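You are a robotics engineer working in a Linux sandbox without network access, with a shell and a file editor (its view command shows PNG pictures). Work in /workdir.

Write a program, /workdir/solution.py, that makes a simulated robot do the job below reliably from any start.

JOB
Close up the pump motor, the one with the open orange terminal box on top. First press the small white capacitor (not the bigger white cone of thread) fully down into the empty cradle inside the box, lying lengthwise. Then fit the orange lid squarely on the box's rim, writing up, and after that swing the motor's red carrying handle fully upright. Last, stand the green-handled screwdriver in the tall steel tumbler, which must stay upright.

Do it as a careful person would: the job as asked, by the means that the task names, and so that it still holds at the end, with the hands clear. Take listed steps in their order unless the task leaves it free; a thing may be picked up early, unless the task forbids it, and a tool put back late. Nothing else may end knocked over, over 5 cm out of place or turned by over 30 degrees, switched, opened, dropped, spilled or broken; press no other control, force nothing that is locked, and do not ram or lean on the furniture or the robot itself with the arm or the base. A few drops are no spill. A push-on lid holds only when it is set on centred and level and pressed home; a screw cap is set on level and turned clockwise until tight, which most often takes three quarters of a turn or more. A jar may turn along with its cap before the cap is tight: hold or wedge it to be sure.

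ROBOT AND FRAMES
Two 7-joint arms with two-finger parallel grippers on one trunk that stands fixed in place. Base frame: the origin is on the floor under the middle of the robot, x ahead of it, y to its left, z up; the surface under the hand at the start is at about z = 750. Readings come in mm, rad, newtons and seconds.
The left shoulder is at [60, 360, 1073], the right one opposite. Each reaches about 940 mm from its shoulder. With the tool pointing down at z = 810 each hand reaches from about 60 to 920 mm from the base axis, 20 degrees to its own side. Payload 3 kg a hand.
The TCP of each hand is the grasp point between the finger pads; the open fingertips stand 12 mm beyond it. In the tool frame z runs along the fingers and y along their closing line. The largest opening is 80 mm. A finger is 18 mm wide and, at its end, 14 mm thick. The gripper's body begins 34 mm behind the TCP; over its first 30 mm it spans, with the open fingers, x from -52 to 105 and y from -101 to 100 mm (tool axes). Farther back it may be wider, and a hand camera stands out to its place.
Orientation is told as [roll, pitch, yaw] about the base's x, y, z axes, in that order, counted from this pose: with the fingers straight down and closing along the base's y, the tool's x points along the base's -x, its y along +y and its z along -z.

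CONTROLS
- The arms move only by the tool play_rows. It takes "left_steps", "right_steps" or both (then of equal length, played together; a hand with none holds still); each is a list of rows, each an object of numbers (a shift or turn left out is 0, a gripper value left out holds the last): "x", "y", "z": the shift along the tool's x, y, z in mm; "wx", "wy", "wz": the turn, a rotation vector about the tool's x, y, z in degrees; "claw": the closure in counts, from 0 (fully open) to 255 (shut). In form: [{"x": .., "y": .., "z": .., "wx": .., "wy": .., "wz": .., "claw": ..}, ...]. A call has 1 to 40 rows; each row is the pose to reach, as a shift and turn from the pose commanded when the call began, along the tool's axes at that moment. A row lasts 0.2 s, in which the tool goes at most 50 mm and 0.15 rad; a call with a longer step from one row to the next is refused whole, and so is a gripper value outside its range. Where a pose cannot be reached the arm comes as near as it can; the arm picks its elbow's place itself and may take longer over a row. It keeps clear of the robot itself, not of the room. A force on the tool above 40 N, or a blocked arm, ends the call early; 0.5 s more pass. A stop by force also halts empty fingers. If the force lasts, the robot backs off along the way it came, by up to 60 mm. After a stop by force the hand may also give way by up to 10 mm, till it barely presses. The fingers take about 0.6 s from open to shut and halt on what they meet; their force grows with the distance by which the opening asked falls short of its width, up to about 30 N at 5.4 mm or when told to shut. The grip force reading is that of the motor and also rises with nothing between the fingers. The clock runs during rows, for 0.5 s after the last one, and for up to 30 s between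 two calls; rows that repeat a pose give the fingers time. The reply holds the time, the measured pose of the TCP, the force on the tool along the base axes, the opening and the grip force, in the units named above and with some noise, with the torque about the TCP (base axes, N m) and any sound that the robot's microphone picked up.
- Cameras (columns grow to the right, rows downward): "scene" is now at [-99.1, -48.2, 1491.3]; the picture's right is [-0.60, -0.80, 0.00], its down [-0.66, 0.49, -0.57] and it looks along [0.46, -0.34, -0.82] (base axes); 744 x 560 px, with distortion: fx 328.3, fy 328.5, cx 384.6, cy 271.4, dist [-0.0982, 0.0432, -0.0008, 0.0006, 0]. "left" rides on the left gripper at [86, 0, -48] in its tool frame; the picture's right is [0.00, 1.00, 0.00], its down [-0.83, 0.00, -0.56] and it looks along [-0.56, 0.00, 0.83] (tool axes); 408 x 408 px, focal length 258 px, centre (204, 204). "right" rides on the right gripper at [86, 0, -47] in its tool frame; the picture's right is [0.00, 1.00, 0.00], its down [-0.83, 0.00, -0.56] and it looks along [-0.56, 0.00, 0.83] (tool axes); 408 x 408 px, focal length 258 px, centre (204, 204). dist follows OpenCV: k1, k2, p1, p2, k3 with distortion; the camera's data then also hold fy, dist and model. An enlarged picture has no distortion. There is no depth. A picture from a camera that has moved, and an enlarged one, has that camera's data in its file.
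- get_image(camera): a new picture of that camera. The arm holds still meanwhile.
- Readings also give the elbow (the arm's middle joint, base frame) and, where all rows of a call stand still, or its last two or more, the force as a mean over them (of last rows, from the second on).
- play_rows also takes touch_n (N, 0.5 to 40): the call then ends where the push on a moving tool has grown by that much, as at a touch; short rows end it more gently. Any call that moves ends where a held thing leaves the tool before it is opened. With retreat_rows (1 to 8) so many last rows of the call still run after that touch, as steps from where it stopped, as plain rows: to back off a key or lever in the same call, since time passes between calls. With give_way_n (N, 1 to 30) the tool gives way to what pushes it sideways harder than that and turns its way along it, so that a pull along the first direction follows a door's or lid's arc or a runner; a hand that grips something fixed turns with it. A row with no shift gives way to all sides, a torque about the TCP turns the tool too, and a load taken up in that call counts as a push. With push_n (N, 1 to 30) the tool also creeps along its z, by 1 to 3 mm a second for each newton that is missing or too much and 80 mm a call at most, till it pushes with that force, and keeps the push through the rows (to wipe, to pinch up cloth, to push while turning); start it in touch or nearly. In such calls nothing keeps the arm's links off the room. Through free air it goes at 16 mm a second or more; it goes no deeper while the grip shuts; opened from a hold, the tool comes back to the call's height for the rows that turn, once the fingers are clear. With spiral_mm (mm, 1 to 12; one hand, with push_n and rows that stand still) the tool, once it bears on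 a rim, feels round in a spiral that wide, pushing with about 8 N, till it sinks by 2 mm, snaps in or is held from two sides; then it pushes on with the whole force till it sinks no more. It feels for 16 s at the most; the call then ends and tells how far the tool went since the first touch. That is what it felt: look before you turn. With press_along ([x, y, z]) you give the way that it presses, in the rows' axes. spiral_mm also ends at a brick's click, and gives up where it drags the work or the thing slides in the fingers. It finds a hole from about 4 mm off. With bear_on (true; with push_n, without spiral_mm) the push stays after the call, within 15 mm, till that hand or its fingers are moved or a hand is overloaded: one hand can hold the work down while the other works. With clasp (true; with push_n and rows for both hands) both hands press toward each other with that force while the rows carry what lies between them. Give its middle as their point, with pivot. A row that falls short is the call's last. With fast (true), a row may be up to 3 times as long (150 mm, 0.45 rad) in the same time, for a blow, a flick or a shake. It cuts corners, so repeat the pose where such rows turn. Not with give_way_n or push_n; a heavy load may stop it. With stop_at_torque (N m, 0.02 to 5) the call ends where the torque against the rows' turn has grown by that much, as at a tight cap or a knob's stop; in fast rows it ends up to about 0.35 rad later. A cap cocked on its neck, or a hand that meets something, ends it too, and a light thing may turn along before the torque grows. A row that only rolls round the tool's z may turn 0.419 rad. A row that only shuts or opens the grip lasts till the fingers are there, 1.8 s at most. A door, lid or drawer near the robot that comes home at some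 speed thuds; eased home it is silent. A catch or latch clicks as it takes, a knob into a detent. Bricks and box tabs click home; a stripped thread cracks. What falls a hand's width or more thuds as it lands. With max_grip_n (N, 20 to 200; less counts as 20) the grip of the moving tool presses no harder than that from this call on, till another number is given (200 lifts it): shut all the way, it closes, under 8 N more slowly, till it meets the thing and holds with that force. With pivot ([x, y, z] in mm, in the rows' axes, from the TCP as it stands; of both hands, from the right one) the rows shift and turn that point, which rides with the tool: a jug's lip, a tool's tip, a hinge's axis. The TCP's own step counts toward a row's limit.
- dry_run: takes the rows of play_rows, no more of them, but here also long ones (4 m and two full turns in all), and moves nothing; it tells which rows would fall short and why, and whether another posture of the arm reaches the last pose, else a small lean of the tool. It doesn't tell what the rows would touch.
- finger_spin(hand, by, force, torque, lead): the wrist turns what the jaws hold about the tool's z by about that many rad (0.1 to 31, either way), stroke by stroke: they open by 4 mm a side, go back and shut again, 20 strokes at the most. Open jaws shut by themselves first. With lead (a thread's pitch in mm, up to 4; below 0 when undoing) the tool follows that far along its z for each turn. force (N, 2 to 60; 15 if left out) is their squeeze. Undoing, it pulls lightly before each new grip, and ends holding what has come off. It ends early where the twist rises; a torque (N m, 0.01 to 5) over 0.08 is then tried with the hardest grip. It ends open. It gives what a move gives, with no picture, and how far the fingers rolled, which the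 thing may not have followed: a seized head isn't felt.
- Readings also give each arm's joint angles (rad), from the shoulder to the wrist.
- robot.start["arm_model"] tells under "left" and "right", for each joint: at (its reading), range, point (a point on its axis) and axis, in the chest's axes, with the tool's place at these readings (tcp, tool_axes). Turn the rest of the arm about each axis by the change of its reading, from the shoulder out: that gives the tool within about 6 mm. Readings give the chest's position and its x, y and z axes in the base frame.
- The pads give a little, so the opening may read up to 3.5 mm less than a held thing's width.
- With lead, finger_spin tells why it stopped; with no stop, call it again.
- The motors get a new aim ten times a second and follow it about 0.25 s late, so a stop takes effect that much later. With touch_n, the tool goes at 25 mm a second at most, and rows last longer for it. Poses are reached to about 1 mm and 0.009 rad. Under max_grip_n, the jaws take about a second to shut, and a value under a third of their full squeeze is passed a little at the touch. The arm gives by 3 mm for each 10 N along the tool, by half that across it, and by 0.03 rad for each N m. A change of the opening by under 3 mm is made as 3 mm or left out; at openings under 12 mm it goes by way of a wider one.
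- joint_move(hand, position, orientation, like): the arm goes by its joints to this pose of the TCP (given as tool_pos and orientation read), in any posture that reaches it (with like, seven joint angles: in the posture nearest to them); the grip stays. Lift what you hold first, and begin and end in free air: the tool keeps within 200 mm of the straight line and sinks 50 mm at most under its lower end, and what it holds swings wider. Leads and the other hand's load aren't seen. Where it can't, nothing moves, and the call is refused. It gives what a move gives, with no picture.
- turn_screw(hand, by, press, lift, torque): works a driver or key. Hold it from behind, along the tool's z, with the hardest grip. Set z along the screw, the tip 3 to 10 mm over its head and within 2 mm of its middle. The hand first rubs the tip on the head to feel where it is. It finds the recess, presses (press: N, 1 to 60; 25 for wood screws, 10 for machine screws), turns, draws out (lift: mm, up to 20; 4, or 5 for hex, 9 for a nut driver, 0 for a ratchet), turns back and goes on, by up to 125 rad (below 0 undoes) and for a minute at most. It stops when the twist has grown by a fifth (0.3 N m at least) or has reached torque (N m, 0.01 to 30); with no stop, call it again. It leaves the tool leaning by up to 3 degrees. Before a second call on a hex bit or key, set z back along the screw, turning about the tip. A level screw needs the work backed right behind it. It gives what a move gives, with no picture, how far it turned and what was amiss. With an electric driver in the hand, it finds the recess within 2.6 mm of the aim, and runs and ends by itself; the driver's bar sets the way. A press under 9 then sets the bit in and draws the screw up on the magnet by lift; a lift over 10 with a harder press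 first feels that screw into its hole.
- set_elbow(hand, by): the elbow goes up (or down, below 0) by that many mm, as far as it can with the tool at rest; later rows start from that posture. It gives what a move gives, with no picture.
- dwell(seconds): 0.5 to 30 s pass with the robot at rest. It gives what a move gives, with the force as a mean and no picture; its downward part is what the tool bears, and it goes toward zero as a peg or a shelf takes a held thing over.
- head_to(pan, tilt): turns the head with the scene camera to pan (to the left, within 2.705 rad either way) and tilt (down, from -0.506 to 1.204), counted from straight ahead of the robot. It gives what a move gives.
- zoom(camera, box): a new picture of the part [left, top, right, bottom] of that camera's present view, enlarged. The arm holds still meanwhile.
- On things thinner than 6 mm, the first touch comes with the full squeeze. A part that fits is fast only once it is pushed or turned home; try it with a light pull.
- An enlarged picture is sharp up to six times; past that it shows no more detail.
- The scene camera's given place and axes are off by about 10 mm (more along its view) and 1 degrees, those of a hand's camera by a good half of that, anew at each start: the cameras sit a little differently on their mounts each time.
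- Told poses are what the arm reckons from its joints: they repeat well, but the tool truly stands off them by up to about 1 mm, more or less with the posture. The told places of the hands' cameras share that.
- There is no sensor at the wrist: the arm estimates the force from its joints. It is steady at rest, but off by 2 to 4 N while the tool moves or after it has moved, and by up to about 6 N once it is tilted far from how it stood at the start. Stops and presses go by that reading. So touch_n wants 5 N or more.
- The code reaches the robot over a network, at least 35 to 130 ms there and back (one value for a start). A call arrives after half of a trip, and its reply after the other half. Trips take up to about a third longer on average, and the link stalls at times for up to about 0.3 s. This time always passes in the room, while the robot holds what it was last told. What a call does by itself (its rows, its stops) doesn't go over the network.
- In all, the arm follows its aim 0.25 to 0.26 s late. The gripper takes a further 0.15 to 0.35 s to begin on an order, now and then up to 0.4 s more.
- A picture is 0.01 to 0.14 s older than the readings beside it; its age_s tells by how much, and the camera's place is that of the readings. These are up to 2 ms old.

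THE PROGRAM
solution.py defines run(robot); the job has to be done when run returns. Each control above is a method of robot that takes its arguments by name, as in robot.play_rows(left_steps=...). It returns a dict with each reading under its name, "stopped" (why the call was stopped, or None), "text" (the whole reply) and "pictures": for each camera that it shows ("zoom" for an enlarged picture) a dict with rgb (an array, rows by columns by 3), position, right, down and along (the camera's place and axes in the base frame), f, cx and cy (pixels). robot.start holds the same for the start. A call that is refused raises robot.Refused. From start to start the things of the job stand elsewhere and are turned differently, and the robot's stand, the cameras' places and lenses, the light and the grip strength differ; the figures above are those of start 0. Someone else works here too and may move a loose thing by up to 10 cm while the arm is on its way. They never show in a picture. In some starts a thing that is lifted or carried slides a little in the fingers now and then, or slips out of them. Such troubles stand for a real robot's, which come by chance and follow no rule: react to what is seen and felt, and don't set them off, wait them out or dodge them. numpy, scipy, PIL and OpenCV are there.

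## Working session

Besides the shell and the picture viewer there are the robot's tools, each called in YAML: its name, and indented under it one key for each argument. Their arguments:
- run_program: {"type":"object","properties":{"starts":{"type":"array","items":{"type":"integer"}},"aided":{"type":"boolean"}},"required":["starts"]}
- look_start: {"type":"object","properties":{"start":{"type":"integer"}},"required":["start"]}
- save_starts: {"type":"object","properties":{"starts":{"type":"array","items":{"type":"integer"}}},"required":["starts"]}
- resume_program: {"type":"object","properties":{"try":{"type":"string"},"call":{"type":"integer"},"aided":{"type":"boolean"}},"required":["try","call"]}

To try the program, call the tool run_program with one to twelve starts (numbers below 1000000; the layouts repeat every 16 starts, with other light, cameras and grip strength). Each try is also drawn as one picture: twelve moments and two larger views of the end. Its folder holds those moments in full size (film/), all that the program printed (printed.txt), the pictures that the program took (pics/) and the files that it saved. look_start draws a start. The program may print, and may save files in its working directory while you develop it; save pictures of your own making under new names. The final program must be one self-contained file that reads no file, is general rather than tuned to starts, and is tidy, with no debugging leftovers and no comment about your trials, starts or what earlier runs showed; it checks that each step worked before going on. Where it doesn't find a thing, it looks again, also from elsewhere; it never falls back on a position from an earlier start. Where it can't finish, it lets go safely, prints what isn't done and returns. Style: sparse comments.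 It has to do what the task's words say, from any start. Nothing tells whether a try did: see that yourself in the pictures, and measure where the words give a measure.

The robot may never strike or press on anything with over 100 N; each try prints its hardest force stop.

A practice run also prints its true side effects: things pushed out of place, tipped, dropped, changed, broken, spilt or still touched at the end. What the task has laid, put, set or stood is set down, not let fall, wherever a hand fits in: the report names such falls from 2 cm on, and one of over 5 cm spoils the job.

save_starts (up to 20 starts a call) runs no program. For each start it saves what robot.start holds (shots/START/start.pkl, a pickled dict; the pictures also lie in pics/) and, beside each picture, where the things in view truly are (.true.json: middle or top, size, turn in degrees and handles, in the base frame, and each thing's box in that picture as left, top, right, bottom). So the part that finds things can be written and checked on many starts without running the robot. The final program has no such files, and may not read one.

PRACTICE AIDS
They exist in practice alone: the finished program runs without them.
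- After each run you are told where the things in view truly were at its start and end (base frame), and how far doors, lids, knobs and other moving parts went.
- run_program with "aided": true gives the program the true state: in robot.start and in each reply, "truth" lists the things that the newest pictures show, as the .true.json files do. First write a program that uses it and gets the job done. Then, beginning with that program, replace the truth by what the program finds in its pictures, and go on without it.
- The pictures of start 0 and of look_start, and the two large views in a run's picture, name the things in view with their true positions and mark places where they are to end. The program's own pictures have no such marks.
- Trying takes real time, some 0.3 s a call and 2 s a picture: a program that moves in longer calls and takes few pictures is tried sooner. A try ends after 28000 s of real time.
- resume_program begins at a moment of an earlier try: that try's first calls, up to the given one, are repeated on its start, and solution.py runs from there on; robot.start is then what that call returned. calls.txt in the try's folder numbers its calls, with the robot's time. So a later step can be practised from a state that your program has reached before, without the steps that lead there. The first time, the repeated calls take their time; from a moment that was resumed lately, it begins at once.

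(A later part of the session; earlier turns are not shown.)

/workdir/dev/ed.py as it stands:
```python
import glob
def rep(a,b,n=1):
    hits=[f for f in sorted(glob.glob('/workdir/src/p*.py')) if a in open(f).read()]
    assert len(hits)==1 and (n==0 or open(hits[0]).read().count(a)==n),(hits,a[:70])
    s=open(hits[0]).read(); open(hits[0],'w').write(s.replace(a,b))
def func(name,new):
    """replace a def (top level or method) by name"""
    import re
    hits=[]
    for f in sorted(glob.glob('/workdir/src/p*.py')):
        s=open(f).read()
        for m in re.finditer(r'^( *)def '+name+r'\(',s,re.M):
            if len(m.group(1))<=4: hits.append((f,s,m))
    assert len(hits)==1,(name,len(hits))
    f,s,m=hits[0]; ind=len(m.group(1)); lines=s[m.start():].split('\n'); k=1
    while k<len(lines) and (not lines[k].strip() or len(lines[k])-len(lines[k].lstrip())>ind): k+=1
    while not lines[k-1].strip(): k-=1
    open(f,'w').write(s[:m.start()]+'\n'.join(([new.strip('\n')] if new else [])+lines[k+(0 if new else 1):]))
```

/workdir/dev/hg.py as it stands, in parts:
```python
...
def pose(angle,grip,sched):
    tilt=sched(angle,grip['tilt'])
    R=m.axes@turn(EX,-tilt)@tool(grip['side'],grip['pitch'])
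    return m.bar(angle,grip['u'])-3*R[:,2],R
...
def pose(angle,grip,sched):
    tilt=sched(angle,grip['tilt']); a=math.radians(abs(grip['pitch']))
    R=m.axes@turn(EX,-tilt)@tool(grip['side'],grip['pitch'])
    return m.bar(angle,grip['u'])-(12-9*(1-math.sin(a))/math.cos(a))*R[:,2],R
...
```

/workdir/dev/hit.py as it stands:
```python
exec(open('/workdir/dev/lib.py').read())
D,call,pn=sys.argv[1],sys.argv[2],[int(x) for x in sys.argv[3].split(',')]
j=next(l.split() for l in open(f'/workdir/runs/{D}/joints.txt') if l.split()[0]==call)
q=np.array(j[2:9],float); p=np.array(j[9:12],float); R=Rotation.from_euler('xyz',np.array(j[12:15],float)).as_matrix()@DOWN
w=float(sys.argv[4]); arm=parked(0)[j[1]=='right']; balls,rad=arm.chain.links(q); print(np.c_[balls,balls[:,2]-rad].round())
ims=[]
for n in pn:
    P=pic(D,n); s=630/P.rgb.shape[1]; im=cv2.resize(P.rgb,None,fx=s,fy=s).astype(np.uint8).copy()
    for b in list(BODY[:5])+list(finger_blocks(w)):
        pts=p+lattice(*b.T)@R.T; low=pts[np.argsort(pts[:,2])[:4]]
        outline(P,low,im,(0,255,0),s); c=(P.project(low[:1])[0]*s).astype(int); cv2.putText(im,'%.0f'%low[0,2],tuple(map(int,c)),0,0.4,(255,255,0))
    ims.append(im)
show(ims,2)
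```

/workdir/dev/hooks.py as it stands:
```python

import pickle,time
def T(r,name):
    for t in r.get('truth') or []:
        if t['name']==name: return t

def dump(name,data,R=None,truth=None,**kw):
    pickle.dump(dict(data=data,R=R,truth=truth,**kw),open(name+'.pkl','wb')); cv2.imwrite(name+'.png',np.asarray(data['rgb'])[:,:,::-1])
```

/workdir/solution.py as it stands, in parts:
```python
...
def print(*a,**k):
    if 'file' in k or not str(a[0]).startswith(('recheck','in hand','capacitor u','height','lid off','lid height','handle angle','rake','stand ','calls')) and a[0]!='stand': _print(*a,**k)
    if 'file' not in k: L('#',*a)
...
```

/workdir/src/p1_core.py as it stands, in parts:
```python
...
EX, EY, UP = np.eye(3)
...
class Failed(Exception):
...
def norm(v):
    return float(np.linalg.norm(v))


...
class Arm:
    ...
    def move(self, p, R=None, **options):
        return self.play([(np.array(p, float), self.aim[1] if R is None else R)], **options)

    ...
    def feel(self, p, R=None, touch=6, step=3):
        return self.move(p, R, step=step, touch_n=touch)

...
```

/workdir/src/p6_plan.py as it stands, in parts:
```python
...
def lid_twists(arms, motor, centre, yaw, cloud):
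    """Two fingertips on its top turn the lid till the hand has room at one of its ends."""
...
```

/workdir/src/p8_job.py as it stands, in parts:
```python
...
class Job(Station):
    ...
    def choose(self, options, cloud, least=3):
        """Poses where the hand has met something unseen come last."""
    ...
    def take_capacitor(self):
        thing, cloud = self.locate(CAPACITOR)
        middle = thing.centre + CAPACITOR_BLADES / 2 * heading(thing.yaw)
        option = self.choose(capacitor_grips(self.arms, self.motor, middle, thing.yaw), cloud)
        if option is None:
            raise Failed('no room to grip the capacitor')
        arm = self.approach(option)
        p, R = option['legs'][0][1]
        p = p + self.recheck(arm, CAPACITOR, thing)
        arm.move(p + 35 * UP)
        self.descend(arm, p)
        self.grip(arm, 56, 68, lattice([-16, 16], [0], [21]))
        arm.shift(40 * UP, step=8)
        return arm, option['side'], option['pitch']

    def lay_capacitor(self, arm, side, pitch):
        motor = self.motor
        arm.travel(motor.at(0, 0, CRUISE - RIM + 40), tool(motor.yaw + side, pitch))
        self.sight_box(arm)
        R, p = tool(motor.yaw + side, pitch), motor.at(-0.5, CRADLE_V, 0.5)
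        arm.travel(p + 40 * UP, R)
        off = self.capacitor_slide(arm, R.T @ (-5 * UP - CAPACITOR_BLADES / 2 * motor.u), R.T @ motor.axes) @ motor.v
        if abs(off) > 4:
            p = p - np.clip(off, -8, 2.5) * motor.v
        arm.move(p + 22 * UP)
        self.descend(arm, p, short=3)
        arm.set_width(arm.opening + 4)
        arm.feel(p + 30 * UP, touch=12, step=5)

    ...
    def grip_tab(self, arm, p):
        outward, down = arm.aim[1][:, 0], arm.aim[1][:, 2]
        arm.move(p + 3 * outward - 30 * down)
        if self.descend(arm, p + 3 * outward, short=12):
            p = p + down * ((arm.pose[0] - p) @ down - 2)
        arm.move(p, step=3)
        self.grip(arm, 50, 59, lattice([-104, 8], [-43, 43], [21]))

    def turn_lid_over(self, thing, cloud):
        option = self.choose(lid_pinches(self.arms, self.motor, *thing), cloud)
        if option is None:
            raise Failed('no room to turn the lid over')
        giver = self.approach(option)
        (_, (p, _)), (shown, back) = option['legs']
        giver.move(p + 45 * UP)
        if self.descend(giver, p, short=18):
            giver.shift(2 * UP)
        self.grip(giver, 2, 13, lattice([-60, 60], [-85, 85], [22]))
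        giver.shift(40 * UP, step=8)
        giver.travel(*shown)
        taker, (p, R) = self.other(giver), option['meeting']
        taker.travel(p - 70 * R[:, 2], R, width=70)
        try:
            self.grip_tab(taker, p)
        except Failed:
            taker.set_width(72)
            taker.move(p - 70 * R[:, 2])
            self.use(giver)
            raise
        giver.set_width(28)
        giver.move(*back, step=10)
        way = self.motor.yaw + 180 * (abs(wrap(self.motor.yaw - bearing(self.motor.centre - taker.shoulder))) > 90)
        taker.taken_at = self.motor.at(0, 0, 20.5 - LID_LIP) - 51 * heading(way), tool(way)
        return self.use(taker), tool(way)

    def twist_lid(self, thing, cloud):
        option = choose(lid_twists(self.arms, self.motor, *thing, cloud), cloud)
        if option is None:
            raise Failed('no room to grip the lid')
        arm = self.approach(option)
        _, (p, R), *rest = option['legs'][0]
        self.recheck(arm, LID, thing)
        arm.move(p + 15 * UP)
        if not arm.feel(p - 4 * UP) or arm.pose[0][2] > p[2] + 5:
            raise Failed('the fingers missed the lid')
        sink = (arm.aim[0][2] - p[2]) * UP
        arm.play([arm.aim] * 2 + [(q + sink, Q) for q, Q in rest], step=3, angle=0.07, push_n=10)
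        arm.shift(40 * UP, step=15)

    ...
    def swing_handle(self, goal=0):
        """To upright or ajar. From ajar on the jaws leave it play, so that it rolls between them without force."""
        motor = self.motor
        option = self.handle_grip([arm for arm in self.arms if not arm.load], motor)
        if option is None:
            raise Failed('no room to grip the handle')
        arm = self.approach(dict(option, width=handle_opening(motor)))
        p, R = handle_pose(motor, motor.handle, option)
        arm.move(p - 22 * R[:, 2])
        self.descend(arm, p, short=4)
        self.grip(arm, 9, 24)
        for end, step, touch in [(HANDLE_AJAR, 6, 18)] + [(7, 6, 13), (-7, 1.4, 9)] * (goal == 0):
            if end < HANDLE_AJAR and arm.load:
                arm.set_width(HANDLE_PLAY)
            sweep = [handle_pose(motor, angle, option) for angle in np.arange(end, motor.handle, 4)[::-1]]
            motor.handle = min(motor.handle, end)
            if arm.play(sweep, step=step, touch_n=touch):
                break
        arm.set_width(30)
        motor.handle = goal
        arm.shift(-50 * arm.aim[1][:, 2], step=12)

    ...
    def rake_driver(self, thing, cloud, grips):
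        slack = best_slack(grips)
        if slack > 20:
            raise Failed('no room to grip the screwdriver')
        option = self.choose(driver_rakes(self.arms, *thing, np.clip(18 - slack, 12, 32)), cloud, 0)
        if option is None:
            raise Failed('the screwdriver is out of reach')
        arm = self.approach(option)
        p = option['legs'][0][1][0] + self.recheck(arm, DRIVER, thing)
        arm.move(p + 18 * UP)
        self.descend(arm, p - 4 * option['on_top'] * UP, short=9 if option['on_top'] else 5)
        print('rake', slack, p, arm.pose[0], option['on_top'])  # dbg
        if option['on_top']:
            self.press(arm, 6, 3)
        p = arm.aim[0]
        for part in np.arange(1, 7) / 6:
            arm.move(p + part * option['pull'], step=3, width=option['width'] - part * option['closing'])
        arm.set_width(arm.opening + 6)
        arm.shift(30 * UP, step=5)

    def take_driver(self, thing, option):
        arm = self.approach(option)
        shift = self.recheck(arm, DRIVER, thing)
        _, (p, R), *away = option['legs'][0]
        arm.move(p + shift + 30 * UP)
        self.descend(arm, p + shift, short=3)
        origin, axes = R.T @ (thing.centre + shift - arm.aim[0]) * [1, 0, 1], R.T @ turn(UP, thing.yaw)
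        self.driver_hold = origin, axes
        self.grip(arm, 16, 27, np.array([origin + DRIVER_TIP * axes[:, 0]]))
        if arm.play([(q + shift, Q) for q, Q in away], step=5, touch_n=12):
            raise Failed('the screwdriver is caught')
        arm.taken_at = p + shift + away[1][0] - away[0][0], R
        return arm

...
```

View /workdir/pics/v.png

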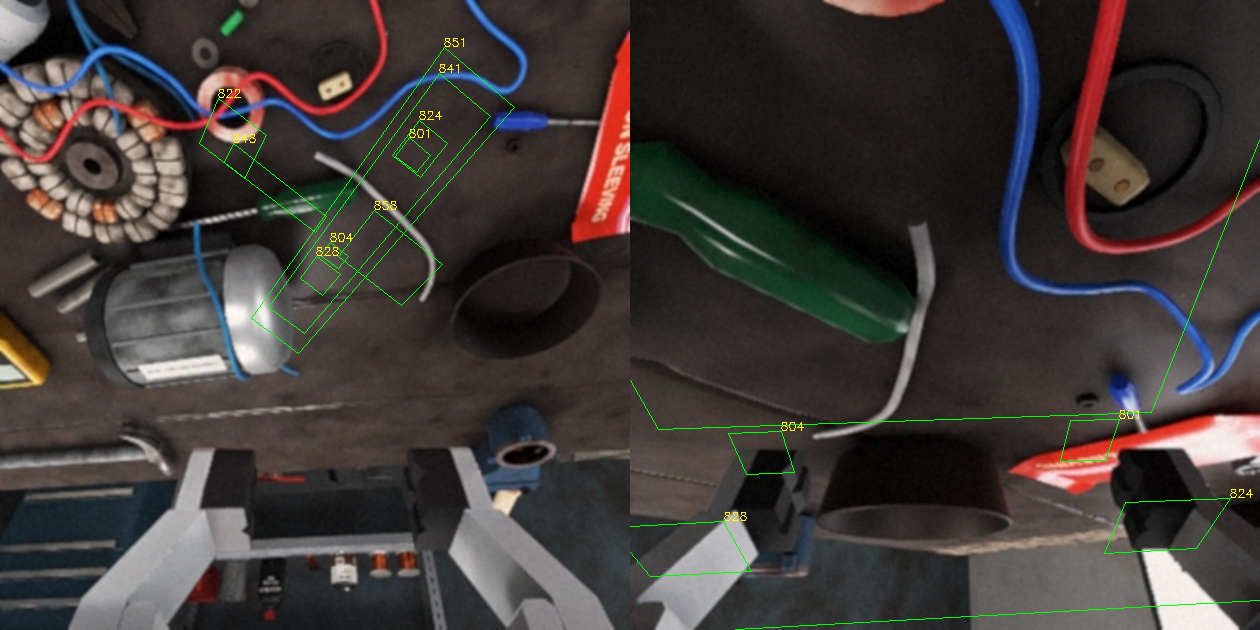

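```bash
cd /workdir; grep -A16 "in the way" runs/044_start256/trace.txt | cut -c1-130; python dev/hit.py 044_start256 81 73,79 68.5 >/dev/null; cp pics/v.png pics/a.png; ls runs/044_start264 | grep pkl | sed -n '/p12/,/p13/p' | tr '\n' ' '; python dev/hit.py 044_start264 133 125,131 80 | head -2; python -c "
import cv2,numpy as np
a=cv2.imread('/workdir/pics/a.png');b=cv2.imread('/workdir/pics/v.png');cv2.imwrite('/workdir/pics/v.png',cv2.resize(np.vstack([a,b]),None,fx=0.8,fy=0.8,interpolation=cv2.INTER_AREA))"
```

```text
# fit_lid: something is in the way of the hand
> withdraw
82 137s l 1  [387.3, 47.3, 789.6] F [-0.3, -1.6, 0.2] o 73.5 
83 139s l 9 {'touch_n': 15} [387.2, 47.5, 833.7] F [-0.8, -1.2, -0.7] o 73.5 
84 143s l 16  [410.7, -246.0, 1027.6] F [-2.3, -0.9, -0.8] o 73.5 
> take_lid
> find lid
86 145s l 9  [378.9, -69.1, 1046.2] F [-0.8, -1.8, -0.3] o 73.5 
89 146s l 2  [334.4, -62.6, 1046.7] F [0.6, -3.0, 0.2] o 73.5 
91 148s l 2  [384.8, -24.7, 1046.7] F [-0.6, -1.1, 0.0] o 73.5 
< find ([412.3, 22.6, 750.0], 85.6, 788) cpu 0.4
choose left cost 2.7 gap 30 links 120 slack 333 yaw -94 [ 0.  0. -1.] [416.0, 70.4, 770.5] cpu 0.0
93 151s l 11  [415.5, 70.3, 840.6] F [-0.5, -0.8, 1.1] o 68.5 
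# recheck 0.73 [-0.3  0.5  0. ] 0.0
95 152s l 2  [415.5, 73.3, 800.5] F [-1.2, -1.1, 0.5] o 68.5 
96 154s l 6 {'touch_n': 6} [415.3, 74.0, 770.1] F [-0.8, -1.4, 0.0] o 68.5 
97 154s l 1  [415.6, 71.2, 770.2] F [-1.9, 0.3, -0.4] o 68.5 
p120_scene_views.pkl p121_scene_views.pkl p124_find.pkl p125_find.pkl p127_find.pkl p129_find.pkl p131_recheck.pkl [[ 723. -140.  964.  906.]
 [ 665. -163.  985.  927.]
```

View /workdir/pics/v.png

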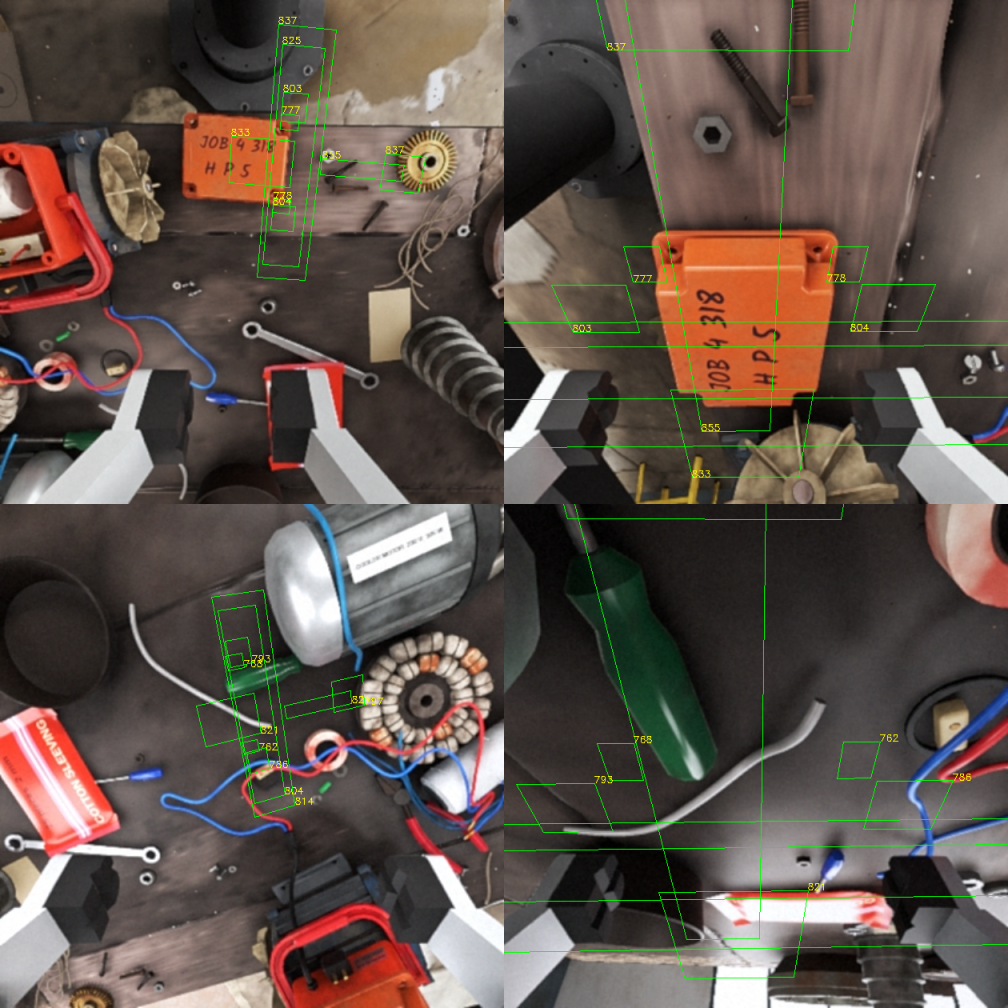

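```bash
cd /workdir; cat > dev/e.py <<'E'
from ed import *
func('descend','''
    def descend(self, arm, via, p, short=1.5):
        """True if the hand has touched something, at most that much short of p."""
        touched = arm.feel(via, touch=10, step=5) or arm.feel(p, step=5)
        if touched and norm(arm.pose[0] - p) > short:
            self.blocked.append((p, arm.aim[1]))
            raise Failed('something is in the way of the hand')
        return touched
''')
rep('''        arm.move(p + 35 * UP)
        self.descend(arm, p)
''','''        self.descend(arm, p + 35 * UP, p)
''')
rep('''        arm.move(p + 22 * UP)
        self.descend(arm, p, short=3)
''','''        self.descend(arm, p + 22 * UP, p, short=3)
''')
rep('''        arm.move(p + 3 * outward - 30 * down)
        if self.descend(arm, p + 3 * outward, short=12):
''','''        if self.descend(arm, p + 3 * outward - 30 * down, p + 3 * outward, short=12):
''')
rep('''        giver.move(p + 45 * UP)
        if self.descend(giver, p, short=18):
''','''        if self.descend(giver, p + 45 * UP, p, short=18):
''')
rep('''        arm.move(p + 15 * UP)
        if not arm.feel(p - 4 * UP) or arm.pose[0][2] > p[2] + 5:
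''','''        if not self.descend(arm, p + 15 * UP, p - 4 * UP, short=9):
''')
rep('''        arm.move(p - 22 * R[:, 2])
        self.descend(arm, p, short=4)
''','''        self.descend(arm, p - 22 * R[:, 2], p, short=4)
''')
rep('''        arm.move(p + 18 * UP)
        self.descend(arm, p - 4 * option['on_top'] * UP,''','''        self.descend(arm, p + 18 * UP, p - 4 * option['on_top'] * UP,''')
rep('''        arm.move(p + shift + 30 * UP)
        self.descend(arm, p + shift, short=3)
''','''        self.descend(arm, p + shift + 30 * UP, p + shift, short=3)
''')
rep("option = choose(lid_twists(","option = self.choose(lid_twists(")
E
cd dev; python e.py; cd ..; grep -n "descend" src/*.py; sed -n '130,309p' src/p5_things.py
```

```text
src/p8_job.py:46:    def descend(self, arm, via, p, short=1.5):
src/p8_job.py:153:        self.descend(arm, p + 35 * UP, p)
src/p8_job.py:167:        self.descend(arm, p + 22 * UP, p, short=3)
src/p8_job.py:235:        if self.descend(arm, p + 3 * outward - 30 * down, p + 3 * outward, short=12):
src/p8_job.py:246:        if self.descend(giver, p + 45 * UP, p, short=18):
src/p8_job.py:273:        if not self.descend(arm, p + 15 * UP, p - 4 * UP, short=9):
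src/p8_job.py:356:        self.descend(arm, p - 22 * R[:, 2], p, short=4)
src/p8_job.py:416:        self.descend(arm, p + 18 * UP, p - 4 * option['on_top'] * UP, short=9 if option['on_top'] else 5)
src/p8_job.py:430:        self.descend(arm, p + shift + 30 * UP, p + shift, short=3)
def lid_spots(picture, centre, half):
    image = warm(picture.rgb) * (0.5 + 0.5 * ramp(hue_saturation(picture.rgb)[0], 4, 14))
    return bar_spots(picture, image, Plan([*centre[:2], TABLE + 15], half, 4), 112, 88, rim=12)


def shows_writing(picture, top):
    red = np.log(picture.sample(Plan(top.centre, 35, 0.7, top.yaw).points)[..., 0] + 15)
    strokes = cv2.morphologyEx(red, cv2.MORPH_BLACKHAT, np.ones((11, 11), np.uint8)) > 0.35
    return strokes[18:-18].mean() > 0.035


def see_lid(picture, centre, half):
    """The middle of its open side, which is off the bench if it lies upturned, and its heading; or None."""
    for score, guess in lid_spots(picture, centre, half)[:2]:
        top = Thing(np.r_[guess.centre[:2], TABLE + LID_TOP], guess.yaw)
        if score < 0.1 or picture.sample(patch(top, range(-32, 33), range(-26, 27)), warm(picture.rgb)).mean() < 0.35:
            continue
        body, level, holes = (LID_BODY, 0, LID_FLANGE) if shows_writing(picture, top) else (UPTURNED_BODY, LID_TOP, 0)
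        pattern = hole_pattern(picture, [*top.centre[:2], TABLE + level + holes], 85, 0.05)
        if pattern:
            thing = Thing(pattern[0] - holes * UP, pattern[1])
            if fit_lying(picture, redness(picture.rgb), body, thing)[1] > 0.5:
                return thing
    return None


def driver_spots(picture, centre, half):
    return bar_spots(picture, greenness(picture.rgb), Plan([*centre[:2], TABLE + DRIVER_AXIS], half, 2.5), 84, 23)


def see_driver(picture, centre, half):
    """A point in the middle of the handle's thick part and the heading of the tip, or None."""
    green = greenness(picture.rgb)
    for score, guess in driver_spots(picture, centre, half)[:2]:
        if score > 0.2:
            rough = fit_lying(picture, green, DRIVER_BODY - 9 * EX, guess, reaches=(12, 8))[0]
            fits = [fit_lying(picture, green, DRIVER_BODY, Thing(rough.centre - 9 * heading(yaw), yaw))
                    for yaw in (rough.yaw, rough.yaw + 180)]
            thing, share = max(fits, key=lambda fit: fit[1] + neck_evidence(picture, green, fit[0]))
            if share > 0.45:
                return thing
    return None


def neck_evidence(picture, green, thing):
    def edges(x):
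        return picture.sample(patch(thing, x + np.arange(-3, 4), [-11, -10.3, 10.3, 11]), green).mean()

    return edges(-17) - edges(35)


def wires_by(picture, driver):
    """Points, a square millimetre each, of thin bright things that lie beside the driver's handle."""
    plan = Plan([*driver.centre[:2], TABLE + 6], 50, 1.0, driver.yaw)
    light = np.log(picture.sample(plan.points).max(-1) + 20)
    thin = cv2.morphologyEx(light, cv2.MORPH_TOPHAT, np.ones((11, 11), np.uint8)) > 0.45
    thin[np.abs(np.arange(-50, 51)) < GRIP_RADIUS + 2] = False
    return plan.points[thin]


def box_spots(picture, centre, half):
    plan = Plan([*centre[:2], RIM - 15], half, 5)
    image = picture.sample(plan.points, cv2.GaussianBlur(warm(picture.rgb), (0, 0), 1.5)) * picture.covers(plan.points)
    return [(score, Thing(plan.at([j, i]) + 15 * UP, 0.0))
            for j, i, score in peaks(cv2.GaussianBlur(image, (0, 0), 9), 14, 5)]


def see_box(picture, centre, half):
    """The hole pattern of the open box, numbered so that the white terminal block lies toward v; or None."""
    pattern = hole_pattern(picture, [*centre[:2], RIM], half, 0.1)
    if pattern is None:
        return None

    def block(yaw):
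        points = patch(Thing(pattern[0], yaw), np.arange(-26, 27, 2), np.arange(21, 32, 2), -18)
        return paleness(picture.sample(points)).mean()

    yaw = max((pattern[1], pattern[1] + 180), key=block)
    return facing(pattern, yaw) if block(yaw) > block(yaw + 180) + 0.35 else None


def crimson(rgb):
    hue, saturation, _ = hue_saturation(rgb)
    blue = (rgb[..., 2] + 4) / (rgb[..., 1] + 4)
    return ramp(blue, 0.75, 1.0) * ramp(saturation, 0.35, 0.55) * ramp(-np.abs(hue), -30, -20)


def handle_angle(pictures, motor):
    """Where on its arc all the pictures show the handle, or None."""
    bend = np.radians(np.arange(0, 90, 10))
    half = np.vstack([lattice(np.arange(2, 38, 4), [0], [HANDLE_RADIUS]),
                      np.c_[38 + 25 * np.sin(bend), 0 * bend, HANDLE_RADIUS - 25 + 25 * np.cos(bend)],
                      lattice([63], [0], np.arange(55, 44, -4))])
    own = np.vstack([half[::-1] * [-1, 1, 1], half])
    angles, offsets = np.arange(-10, HANDLE_FOLDED + 6), np.arange(-13, 14)
    lines = np.array([motor.centre + (own @ turn(EX, a) - HANDLE_PIVOT * UP) @ motor.axes.T for a in angles])
    weight, scores = np.cos(offsets * math.pi / 15), []
    for picture in pictures:
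        across = np.cross(np.gradient(lines, axis=1), lines - picture.position)
        across /= np.linalg.norm(across, axis=2, keepdims=True)
        red = crimson(picture.rgb)
        scores.append(sum(w * picture.sample(lines + o * across, red).mean(1) for o, w in zip(offsets, weight)))
    scores = np.array(scores) / weight[weight > 0].sum()
    best = np.argmax(scores.min(0) + scores.mean(0))
    return float(angles[best]) if scores[:, best].min() > 0.25 else None


def slid(point, by):
    """A point of a held thing, in the tool frame, after it has slid along x and z and turned about y."""
    return turn(EY, by[2]) @ point + [by[0], 0, by[1]]


def see_held_driver(picture, pose, origin, axes):
    """How the driver has slid between the pads, from a side view; or None."""
    green, (p, R) = greenness(picture.rgb), pose
    xs = np.arange(-30, 48, 4)
    inside = lattice(xs, [0], [-6, 0, 6])
    outside = np.vstack([lattice(xs, [0], [-18, 18]), lattice([-44, -40, 58, 62], [0], [-6, -3, 0, 3, 6])])

    def place(by):
        return p + R @ slid(origin, by), R @ turn(EY, by[2]) @ axes

    def score(by):
        middle, own = place(by)
        return (picture.sample(middle + inside @ own.T, green).mean()
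                - picture.sample(middle + outside @ own.T, green).mean() - norm(by) / 1000)

    rough = max(lattice(range(-20, 21, 5), range(-12, 13, 4), range(-60, 61, 6)), key=score)
    by, share = fit_outline(picture, green, DRIVER_BODY, place, rough, prior=(0.05, 0.05, 0.05, 2))
    print(f'in hand {rough} {score(rough):.2f} {by.round(1)} share {share:.2f}')  # dbg
    return by if share > 0.3 and score(by) > 0.3 else None


def green_outline(picture, plan):
    """The filled outline of the largest green patch."""
    green = picture.sample(plan.points, greenness(picture.rgb)) > 0.4
    labels = cv2.connectedComponents(green.astype(np.uint8))[1]
    return cv2.findNonZero((labels == 1 + np.bincount(labels.ravel(), minlength=2)[1:].argmax()).astype(np.uint8))


def overlap(first, second):
    if first is None:
        return 0.0
    first, second = (cv2.convexHull(np.float32(points)) for points in (first, second))
    common = cv2.intersectConvexConvex(first, second)[0]
    return common / (cv2.contourArea(first) + cv2.contourArea(second) - common)


def stands_in(pictures, tumbler):
    """Whether the green in all views has the outline of one driver that stands on the tumbler's floor."""
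    foot, plan = np.array([*tumbler.centre[:2], TABLE + TUMBLER_FLOOR]), Plan(tumbler.centre, 90, 1.0)
    seen, best = [green_outline(picture, plan) for picture in pictures], 0
    for way, lean, off in itertools.product(range(0, 360, 6), range(9, 28, 3), (-4, 5, 14, 23)):
        axes = turn(heading(way + 90), lean) @ turn(EY, 90)
        body = foot - off * heading(way) + (DRIVER_BODY - DRIVER_TIP * EX) @ axes.T
        outlines = [picture.on_plane(picture.project(body), plan.centre[2]) - plan.centre for picture in pictures]
        best = max(best, np.mean([overlap(a, b[:, :2] + plan.count) for a, b in zip(seen, outlines)]))
    print(f'stand overlap {best:.2f}')  # dbg
    return best > 0.6


def tumbler_spots(picture, centre, half):
    """Rings of the size of the tumbler's rim, at its height."""
    plan = Plan([*centre[:2], TABLE + TUMBLER_HEIGHT], half, 1.0)
    rgb = picture.sample(plan.points)
    light = cv2.GaussianBlur(np.log(rgb.mean(-1) + 15), (0, 0), 0.8)
    gx, gy = cv2.Sobel(light, -1, 1, 0) / 8, cv2.Sobel(light, -1, 0, 1) / 8
    size = np.hypot(gx, gy) + 1e-6
    strong = ramp(size, 0.012, 0.06) * picture.covers(plan.points) * ramp(-hue_saturation(rgb)[1], -0.6, -0.4)
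    total = np.zeros_like(light)
    for angle in np.arange(24) * math.pi / 24:
        c, s = math.cos(angle), math.sin(angle)
        edge = cv2.dilate(strong * ramp(np.abs(gx * c + gy * s) / size, 0.9, 0.98), np.ones((2, 2), np.uint8))
        for r in (TUMBLER_RADIUS - 0.3, 0.3 - TUMBLER_RADIUS):
            total += cv2.warpAffine(edge, np.array([[1, 0, -r * c - 0.5], [0, 1, -r * s - 0.5]]), light.shape) / 48
    return [(score, Thing(plan.at([j, i]), 0.0)) for j, i, score in peaks(cv2.GaussianBlur(total, (0, 0), 0.7), 20, 6)]


def see_tumbler(picture, centre, half, least=0.78):
    return next((thing for score, thing in tumbler_spots(picture, centre, half) if score > least), None)
```

```bash
cd /workdir; cat src/p3_cam.py src/p4_see.py
```

```text
# ---------------------------------------------------------------- pictures

def read_pixels(image, pixels):
    pixels = np.clip(pixels, -1e4, 1e4).astype(np.float32)
    values = cv2.remap(image, pixels if pixels.ndim == 3 else pixels[None], None, cv2.INTER_LINEAR,
                       borderMode=cv2.BORDER_REPLICATE)
    return values if pixels.ndim == 3 else values[0]


class Picture:
    def __init__(self, data, tool_axes=None, mount=None):
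        self.data, self.tool_axes = data, tool_axes
        self.rgb = np.asarray(data['rgb'], np.float32)
        self.focal = np.array([data['f'], data.get('fy') or data['f']], float)
        self.middle = np.array([data['cx'], data['cy']], float)
        self.position, self.axes = self.placed(mount)

    def placed(self, mount):
        position = np.array(self.data['position'], float)
        axes = np.array([self.data[k] for k in ('right', 'down', 'along')], float).T
        if mount is None:
            return position, axes
        return position + self.tool_axes @ mount[:3], from_rotvec(self.tool_axes @ np.radians(mount[3:])) @ axes

    def project(self, points, mount=None):
        position, axes = (self.position, self.axes) if mount is None else self.placed(mount)
        q = (points - position) @ axes
        xy = q[..., :2] / np.maximum(q[..., 2:], 1e-3)
        if self.data.get('dist') is not None:
            k1, k2 = self.data['dist'][:2]
            r2 = np.minimum((xy ** 2).sum(-1, keepdims=True), 4)
            xy = xy * (1 + k1 * r2 + k2 * r2 ** 2)
        return self.middle + self.focal * xy

    def on_plane(self, pixels, z):
        xy = (np.asarray(pixels, float) - self.middle) / self.focal
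        rays = xy @ self.axes[:, :2].T + self.axes[:, 2]
        return self.position + rays * (z - self.position[2]) / rays[..., 2:]

    def covers(self, points, margin=0):
        pixels = self.project(points)
        return ((pixels >= margin) & (pixels <= np.array(self.rgb.shape[1::-1]) - 1 - margin)).all(-1)

    def sample(self, points, image=None):
        return read_pixels(self.rgb if image is None else image, self.project(points))


class Plan:
    """A level grid on which pictures are laid out as seen from straight above."""

    def __init__(self, centre, half, cell, yaw=0.0):
        self.centre, self.cell, self.axes = np.array(centre, float), cell, turn(UP, yaw)
        self.count = int(half / cell)
        steps = np.arange(2 * self.count + 1)
        self.points = self.at(np.stack(np.meshgrid(steps, steps), -1))

    def at(self, cells):
        return self.centre + (np.asarray(cells, float) - self.count) * self.cell @ self.axes[:, :2].T


def peaks(response, radius, most):
    """Local maxima as (column, row, value), refined to a fraction of a cell."""
    size = 2 * radius + 1
    top = (response == cv2.dilate(response, np.ones((size, size), np.uint8))) & (response > 0)
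    top[[0, -1]] = top[:, [0, -1]] = False
    rows, columns = np.nonzero(top)

    def vertex(a, b, c):
        return (a - c) / min(2 * (a - 2 * b + c), -1e-9)

    order = np.argsort(-response[rows, columns])[:most]
    return np.array([(j + vertex(*response[i, j - 1:j + 2]), i + vertex(*response[i - 1:i + 2, j]), response[i, j])
                     for i, j in zip(rows[order], columns[order])]).reshape(-1, 3)


def stereo_heights(first, second, grid):
    """Heights over the bench in the grid's cells, NaN where unseen, from two pictures taken at one level."""
    base = second.position - first.position
    plan = Plan(grid.centre, grid.count * grid.cell + 60, 1.2, bearing(base))
    pair = [np.pad((255 * (picture.sample(plan.points) / 255) ** 0.6).astype(np.uint8), ((0, 0), (64, 32), (0, 0)))
            for picture in (first, second)]
    matcher = cv2.StereoSGBM_create(-32, 80, 5, P1=600, P2=3600, disp12MaxDiff=1, uniquenessRatio=12,
                                    speckleWindowSize=100, speckleRange=1, mode=cv2.STEREO_SGBM_MODE_HH)
    shift = matcher.compute(*pair)[:, 64:-32] / 16 * plan.cell
    matched, shift = shift > -38, np.maximum(shift, 0)
    points = plan.points + (first.position - plan.points) * (shift / (shift + norm(base[:2])))[..., None]
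    points = points[matched & first.covers(points) & second.covers(points)]
    cells = np.round((points - grid.centre)[:, :2] / grid.cell).astype(int) + grid.count
    inside = ((cells >= 0) & (cells <= 2 * grid.count)).all(1)
    cells, size = tuple(cells[inside].T[::-1]), grid.points.shape[:2]
    total, count = np.zeros(size), np.zeros(size)
    np.add.at(total, cells, points[inside, 2] - TABLE)
    np.add.at(count, cells, 1)
    return np.where(count >= 5, total / np.maximum(count, 1), np.nan)


def clutter_cloud(pictures, centre):
    """What stands on the bench round a point, as columns of points."""
    grid = Plan([centre[0], centre[1], TABLE], 200, 5)
    heights = np.fmin(*[stereo_heights(pictures[0], other, grid) for other in pictures[1:]])
    heights = cv2.medianBlur(np.nan_to_num(heights).clip(0, 180).astype(np.uint8), 3).astype(float)
    return np.vstack([grid.points[heights > depth + 16] + (heights[heights > depth + 16, None] - depth) * UP
                      for depth in range(0, 170, 20)])


# ---------------------------------------------------------------- box and lid: four screw holes

HOLES = np.array([[1, 1, 0], [-1, 1, 0], [-1, -1, 0], [1, -1, 0]]) * [46.5, 34.5, 0]
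LID_FLANGE, LID_TOP, LID_LIP = 6.0, 27.0, 3.0


def ramp(x, low, high):
    return np.clip((x - low) / (high - low), 0, 1)


def hue_saturation(rgb):
    hsv = cv2.cvtColor(rgb + 2, cv2.COLOR_RGB2HSV)
    return wrap(hsv[..., 0]), hsv[..., 1], hsv[..., 2]


def warm(rgb):
    hue, saturation, value = hue_saturation(rgb)
    return ramp(saturation, 0.42, 0.62) * ramp(-np.abs(hue - 7), -28, -20) * ramp(value, 35, 55)


def hole_spots(picture, centre, half):
    plan = Plan(centre, half, 0.4)
    rgb = picture.sample(plan.points)
    red = np.log(rgb[..., 0] + 15)
    both = np.dstack([red, red - np.log(rgb[..., 1] + 15)])
    y, x = np.mgrid[-11:12, -11:12] * plan.cell
    radius, angle = np.hypot(x, y), np.arctan2(y, x)

    def mean(image, kernel):
        return cv2.filter2D(image, -1, (kernel / kernel.sum()).astype(np.float32))

    ring = ramp(radius, 2.1, 2.5) * ramp(-radius, -4.1, -3.7)
    core = mean(red, ramp(-radius, -2.2, -1.8))
    sectors = np.array([mean(both, ring * (np.cos(angle - a) > 0.7)) for a in np.arange(6) * math.pi / 3])
    around, tint = sectors[..., 0], sectors[..., 1].min(0)
    response = (0.6 * around.mean(0) + 0.4 * around.min(0) - core) * ramp(tint, 0.08, 0.25) * (around.min(0) > core)
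    found = peaks(response, 5, 40)
    found = found[found[:, 2] > 0.06]
    return plan.at(found[:, :2]), np.minimum(found[:, 2], 0.6)


def hole_pattern(picture, centre, half, slack=0.06):
    """The four holes of box or lid near a point: (middle, yaw, pixels), a missing hole as NaN; or None."""
    spots, strength = hole_spots(picture, centre, half)
    z, model = spots[:, 0] + 1j * spots[:, 1], HOLES[:, 0] + 1j * HOLES[:, 1]
    best, best_score = None, 0
    for i, j in itertools.permutations(range(len(z)), 2):
        factor = (z[i] - z[j]) / (model[0] - model[1])
        if abs(abs(factor) - 1) > slack:
            continue
        misses = np.abs(z[i] + (model - model[0]) * factor - z[:, None])
        nearest, miss = misses.argmin(0), misses.min(0)
        seen = miss < 1.2 + 25 * slack
        score = ((0.25 + strength[nearest]) * (1 - miss / 6))[seen].sum()
        if seen.sum() >= 3 and score > best_score:
            best, best_score = (nearest, seen), score
    if best is None:
        return None
    nearest, seen = best
    factor, middle = np.linalg.lstsq(np.c_[model, np.ones(4)][seen], z[nearest][seen], rcond=None)[0]
    pixels = np.where(seen[:, None], picture.project(spots[nearest]), np.nan)
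    return np.array([middle.real, middle.imag, centre[2]]), math.degrees(np.angle(factor)), pixels


def facing(pattern, yaw):
    """The same pattern, numbered from the end that points nearest to yaw."""
    middle, own, pixels = pattern
    return pattern if abs(wrap(own - yaw)) < 90 else (middle, wrap(own + 180), np.roll(pixels, 2, 0))


def hole_errors(picture, pixels, middle, axes, mount=None):
    scale = norm(picture.position - middle) / picture.focal[0]
    return np.nan_to_num(picture.project(middle + HOLES @ axes.T, mount) - pixels).ravel() * scale


def calibrate(views, middle, yaw):
    """Mount errors of the hand cameras and the place of the box, from (camera number, picture, pixels)."""
    def errors(x):
        parts = []
        for n, picture, pixels in views:
            e = hole_errors(picture, pixels, [x[12], x[13], RIM], turn(UP, x[14]), x[6 * n:6 * n + 6]).reshape(4, 2)
            parts += [(e - e.mean(0)).ravel() / 0.12, e.mean(0) / 0.3]
        return np.concatenate(parts + [x[:12] / np.tile([6, 6, 6, 0.5, 0.5, 0.5], 2)])

    fit = least_squares(errors, np.r_[np.zeros(12), middle[:2], yaw], loss='soft_l1', f_scale=2)
    misses = np.abs(fit.fun[:-12]).reshape(-1, 10).max(1)
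    return fit.x[:12].reshape(2, 6), np.r_[fit.x[12:14], RIM], fit.x[14], misses
```

```bash
cd /workdir && cat dev/mk.sh && dev/mk.sh && wc -l solution.py && python -c "import ast;ast.parse(open('solution.py').read());print('ok')" && grep -n "def descend" -A25 solution.py
```

```text
#!/bin/sh
cd /workdir; if [ "$1" = final ]; then cat src/p*.py | grep -v '# dbg$' > solution.py; else cat src/p*.py dev/hooks.py dev/trace.py $@ > solution.py; fi; python -m py_compile solution.py && wc -l solution.py
1940 solution.py
1940 solution.py
ok
1391:    def descend(self, arm, via, p, short=1.5):
1392-        """True if the hand has touched something, at most that much short of p."""
1393-        touched = arm.feel(via, touch=10, step=5) or arm.feel(p, step=5)
1394-        if touched and norm(arm.pose[0] - p) > short:
1395-            self.blocked.append((p, arm.aim[1]))
1396-            raise Failed('something is in the way of the hand')
1397-        return touched
1398-
1399-    def grip(self, arm, low, high, carried=None):
1400-        arm.set_width(0)
1401-        if not low < arm.opening < high:
1402-            raise Failed(f'the grip closed to {arm.opening:.0f} mm')
1403-        arm.load = arm.opening
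1404-        if carried is not None:
1405-            arm.carried, arm.taken_at = carried, arm.aim
1406-
1407-    def touch(self, arm, p):
1408-        """Set the fingertips lightly on a top that they should meet with the TCP at p; gives how much higher it is."""
1409-        arm.move(p + 24 * UP, step=15)
1410-        if not arm.feel(p - 5 * UP):
1411-            raise Failed('the fingers met nothing')
1412-        self.press(arm, 8, 3)
1413-        return arm.pose[0][2] - p[2]
1414-
1415-    def press(self, arm, force, rows=7):
1416-        arm.play([arm.aim] * rows, push_n=force)
```

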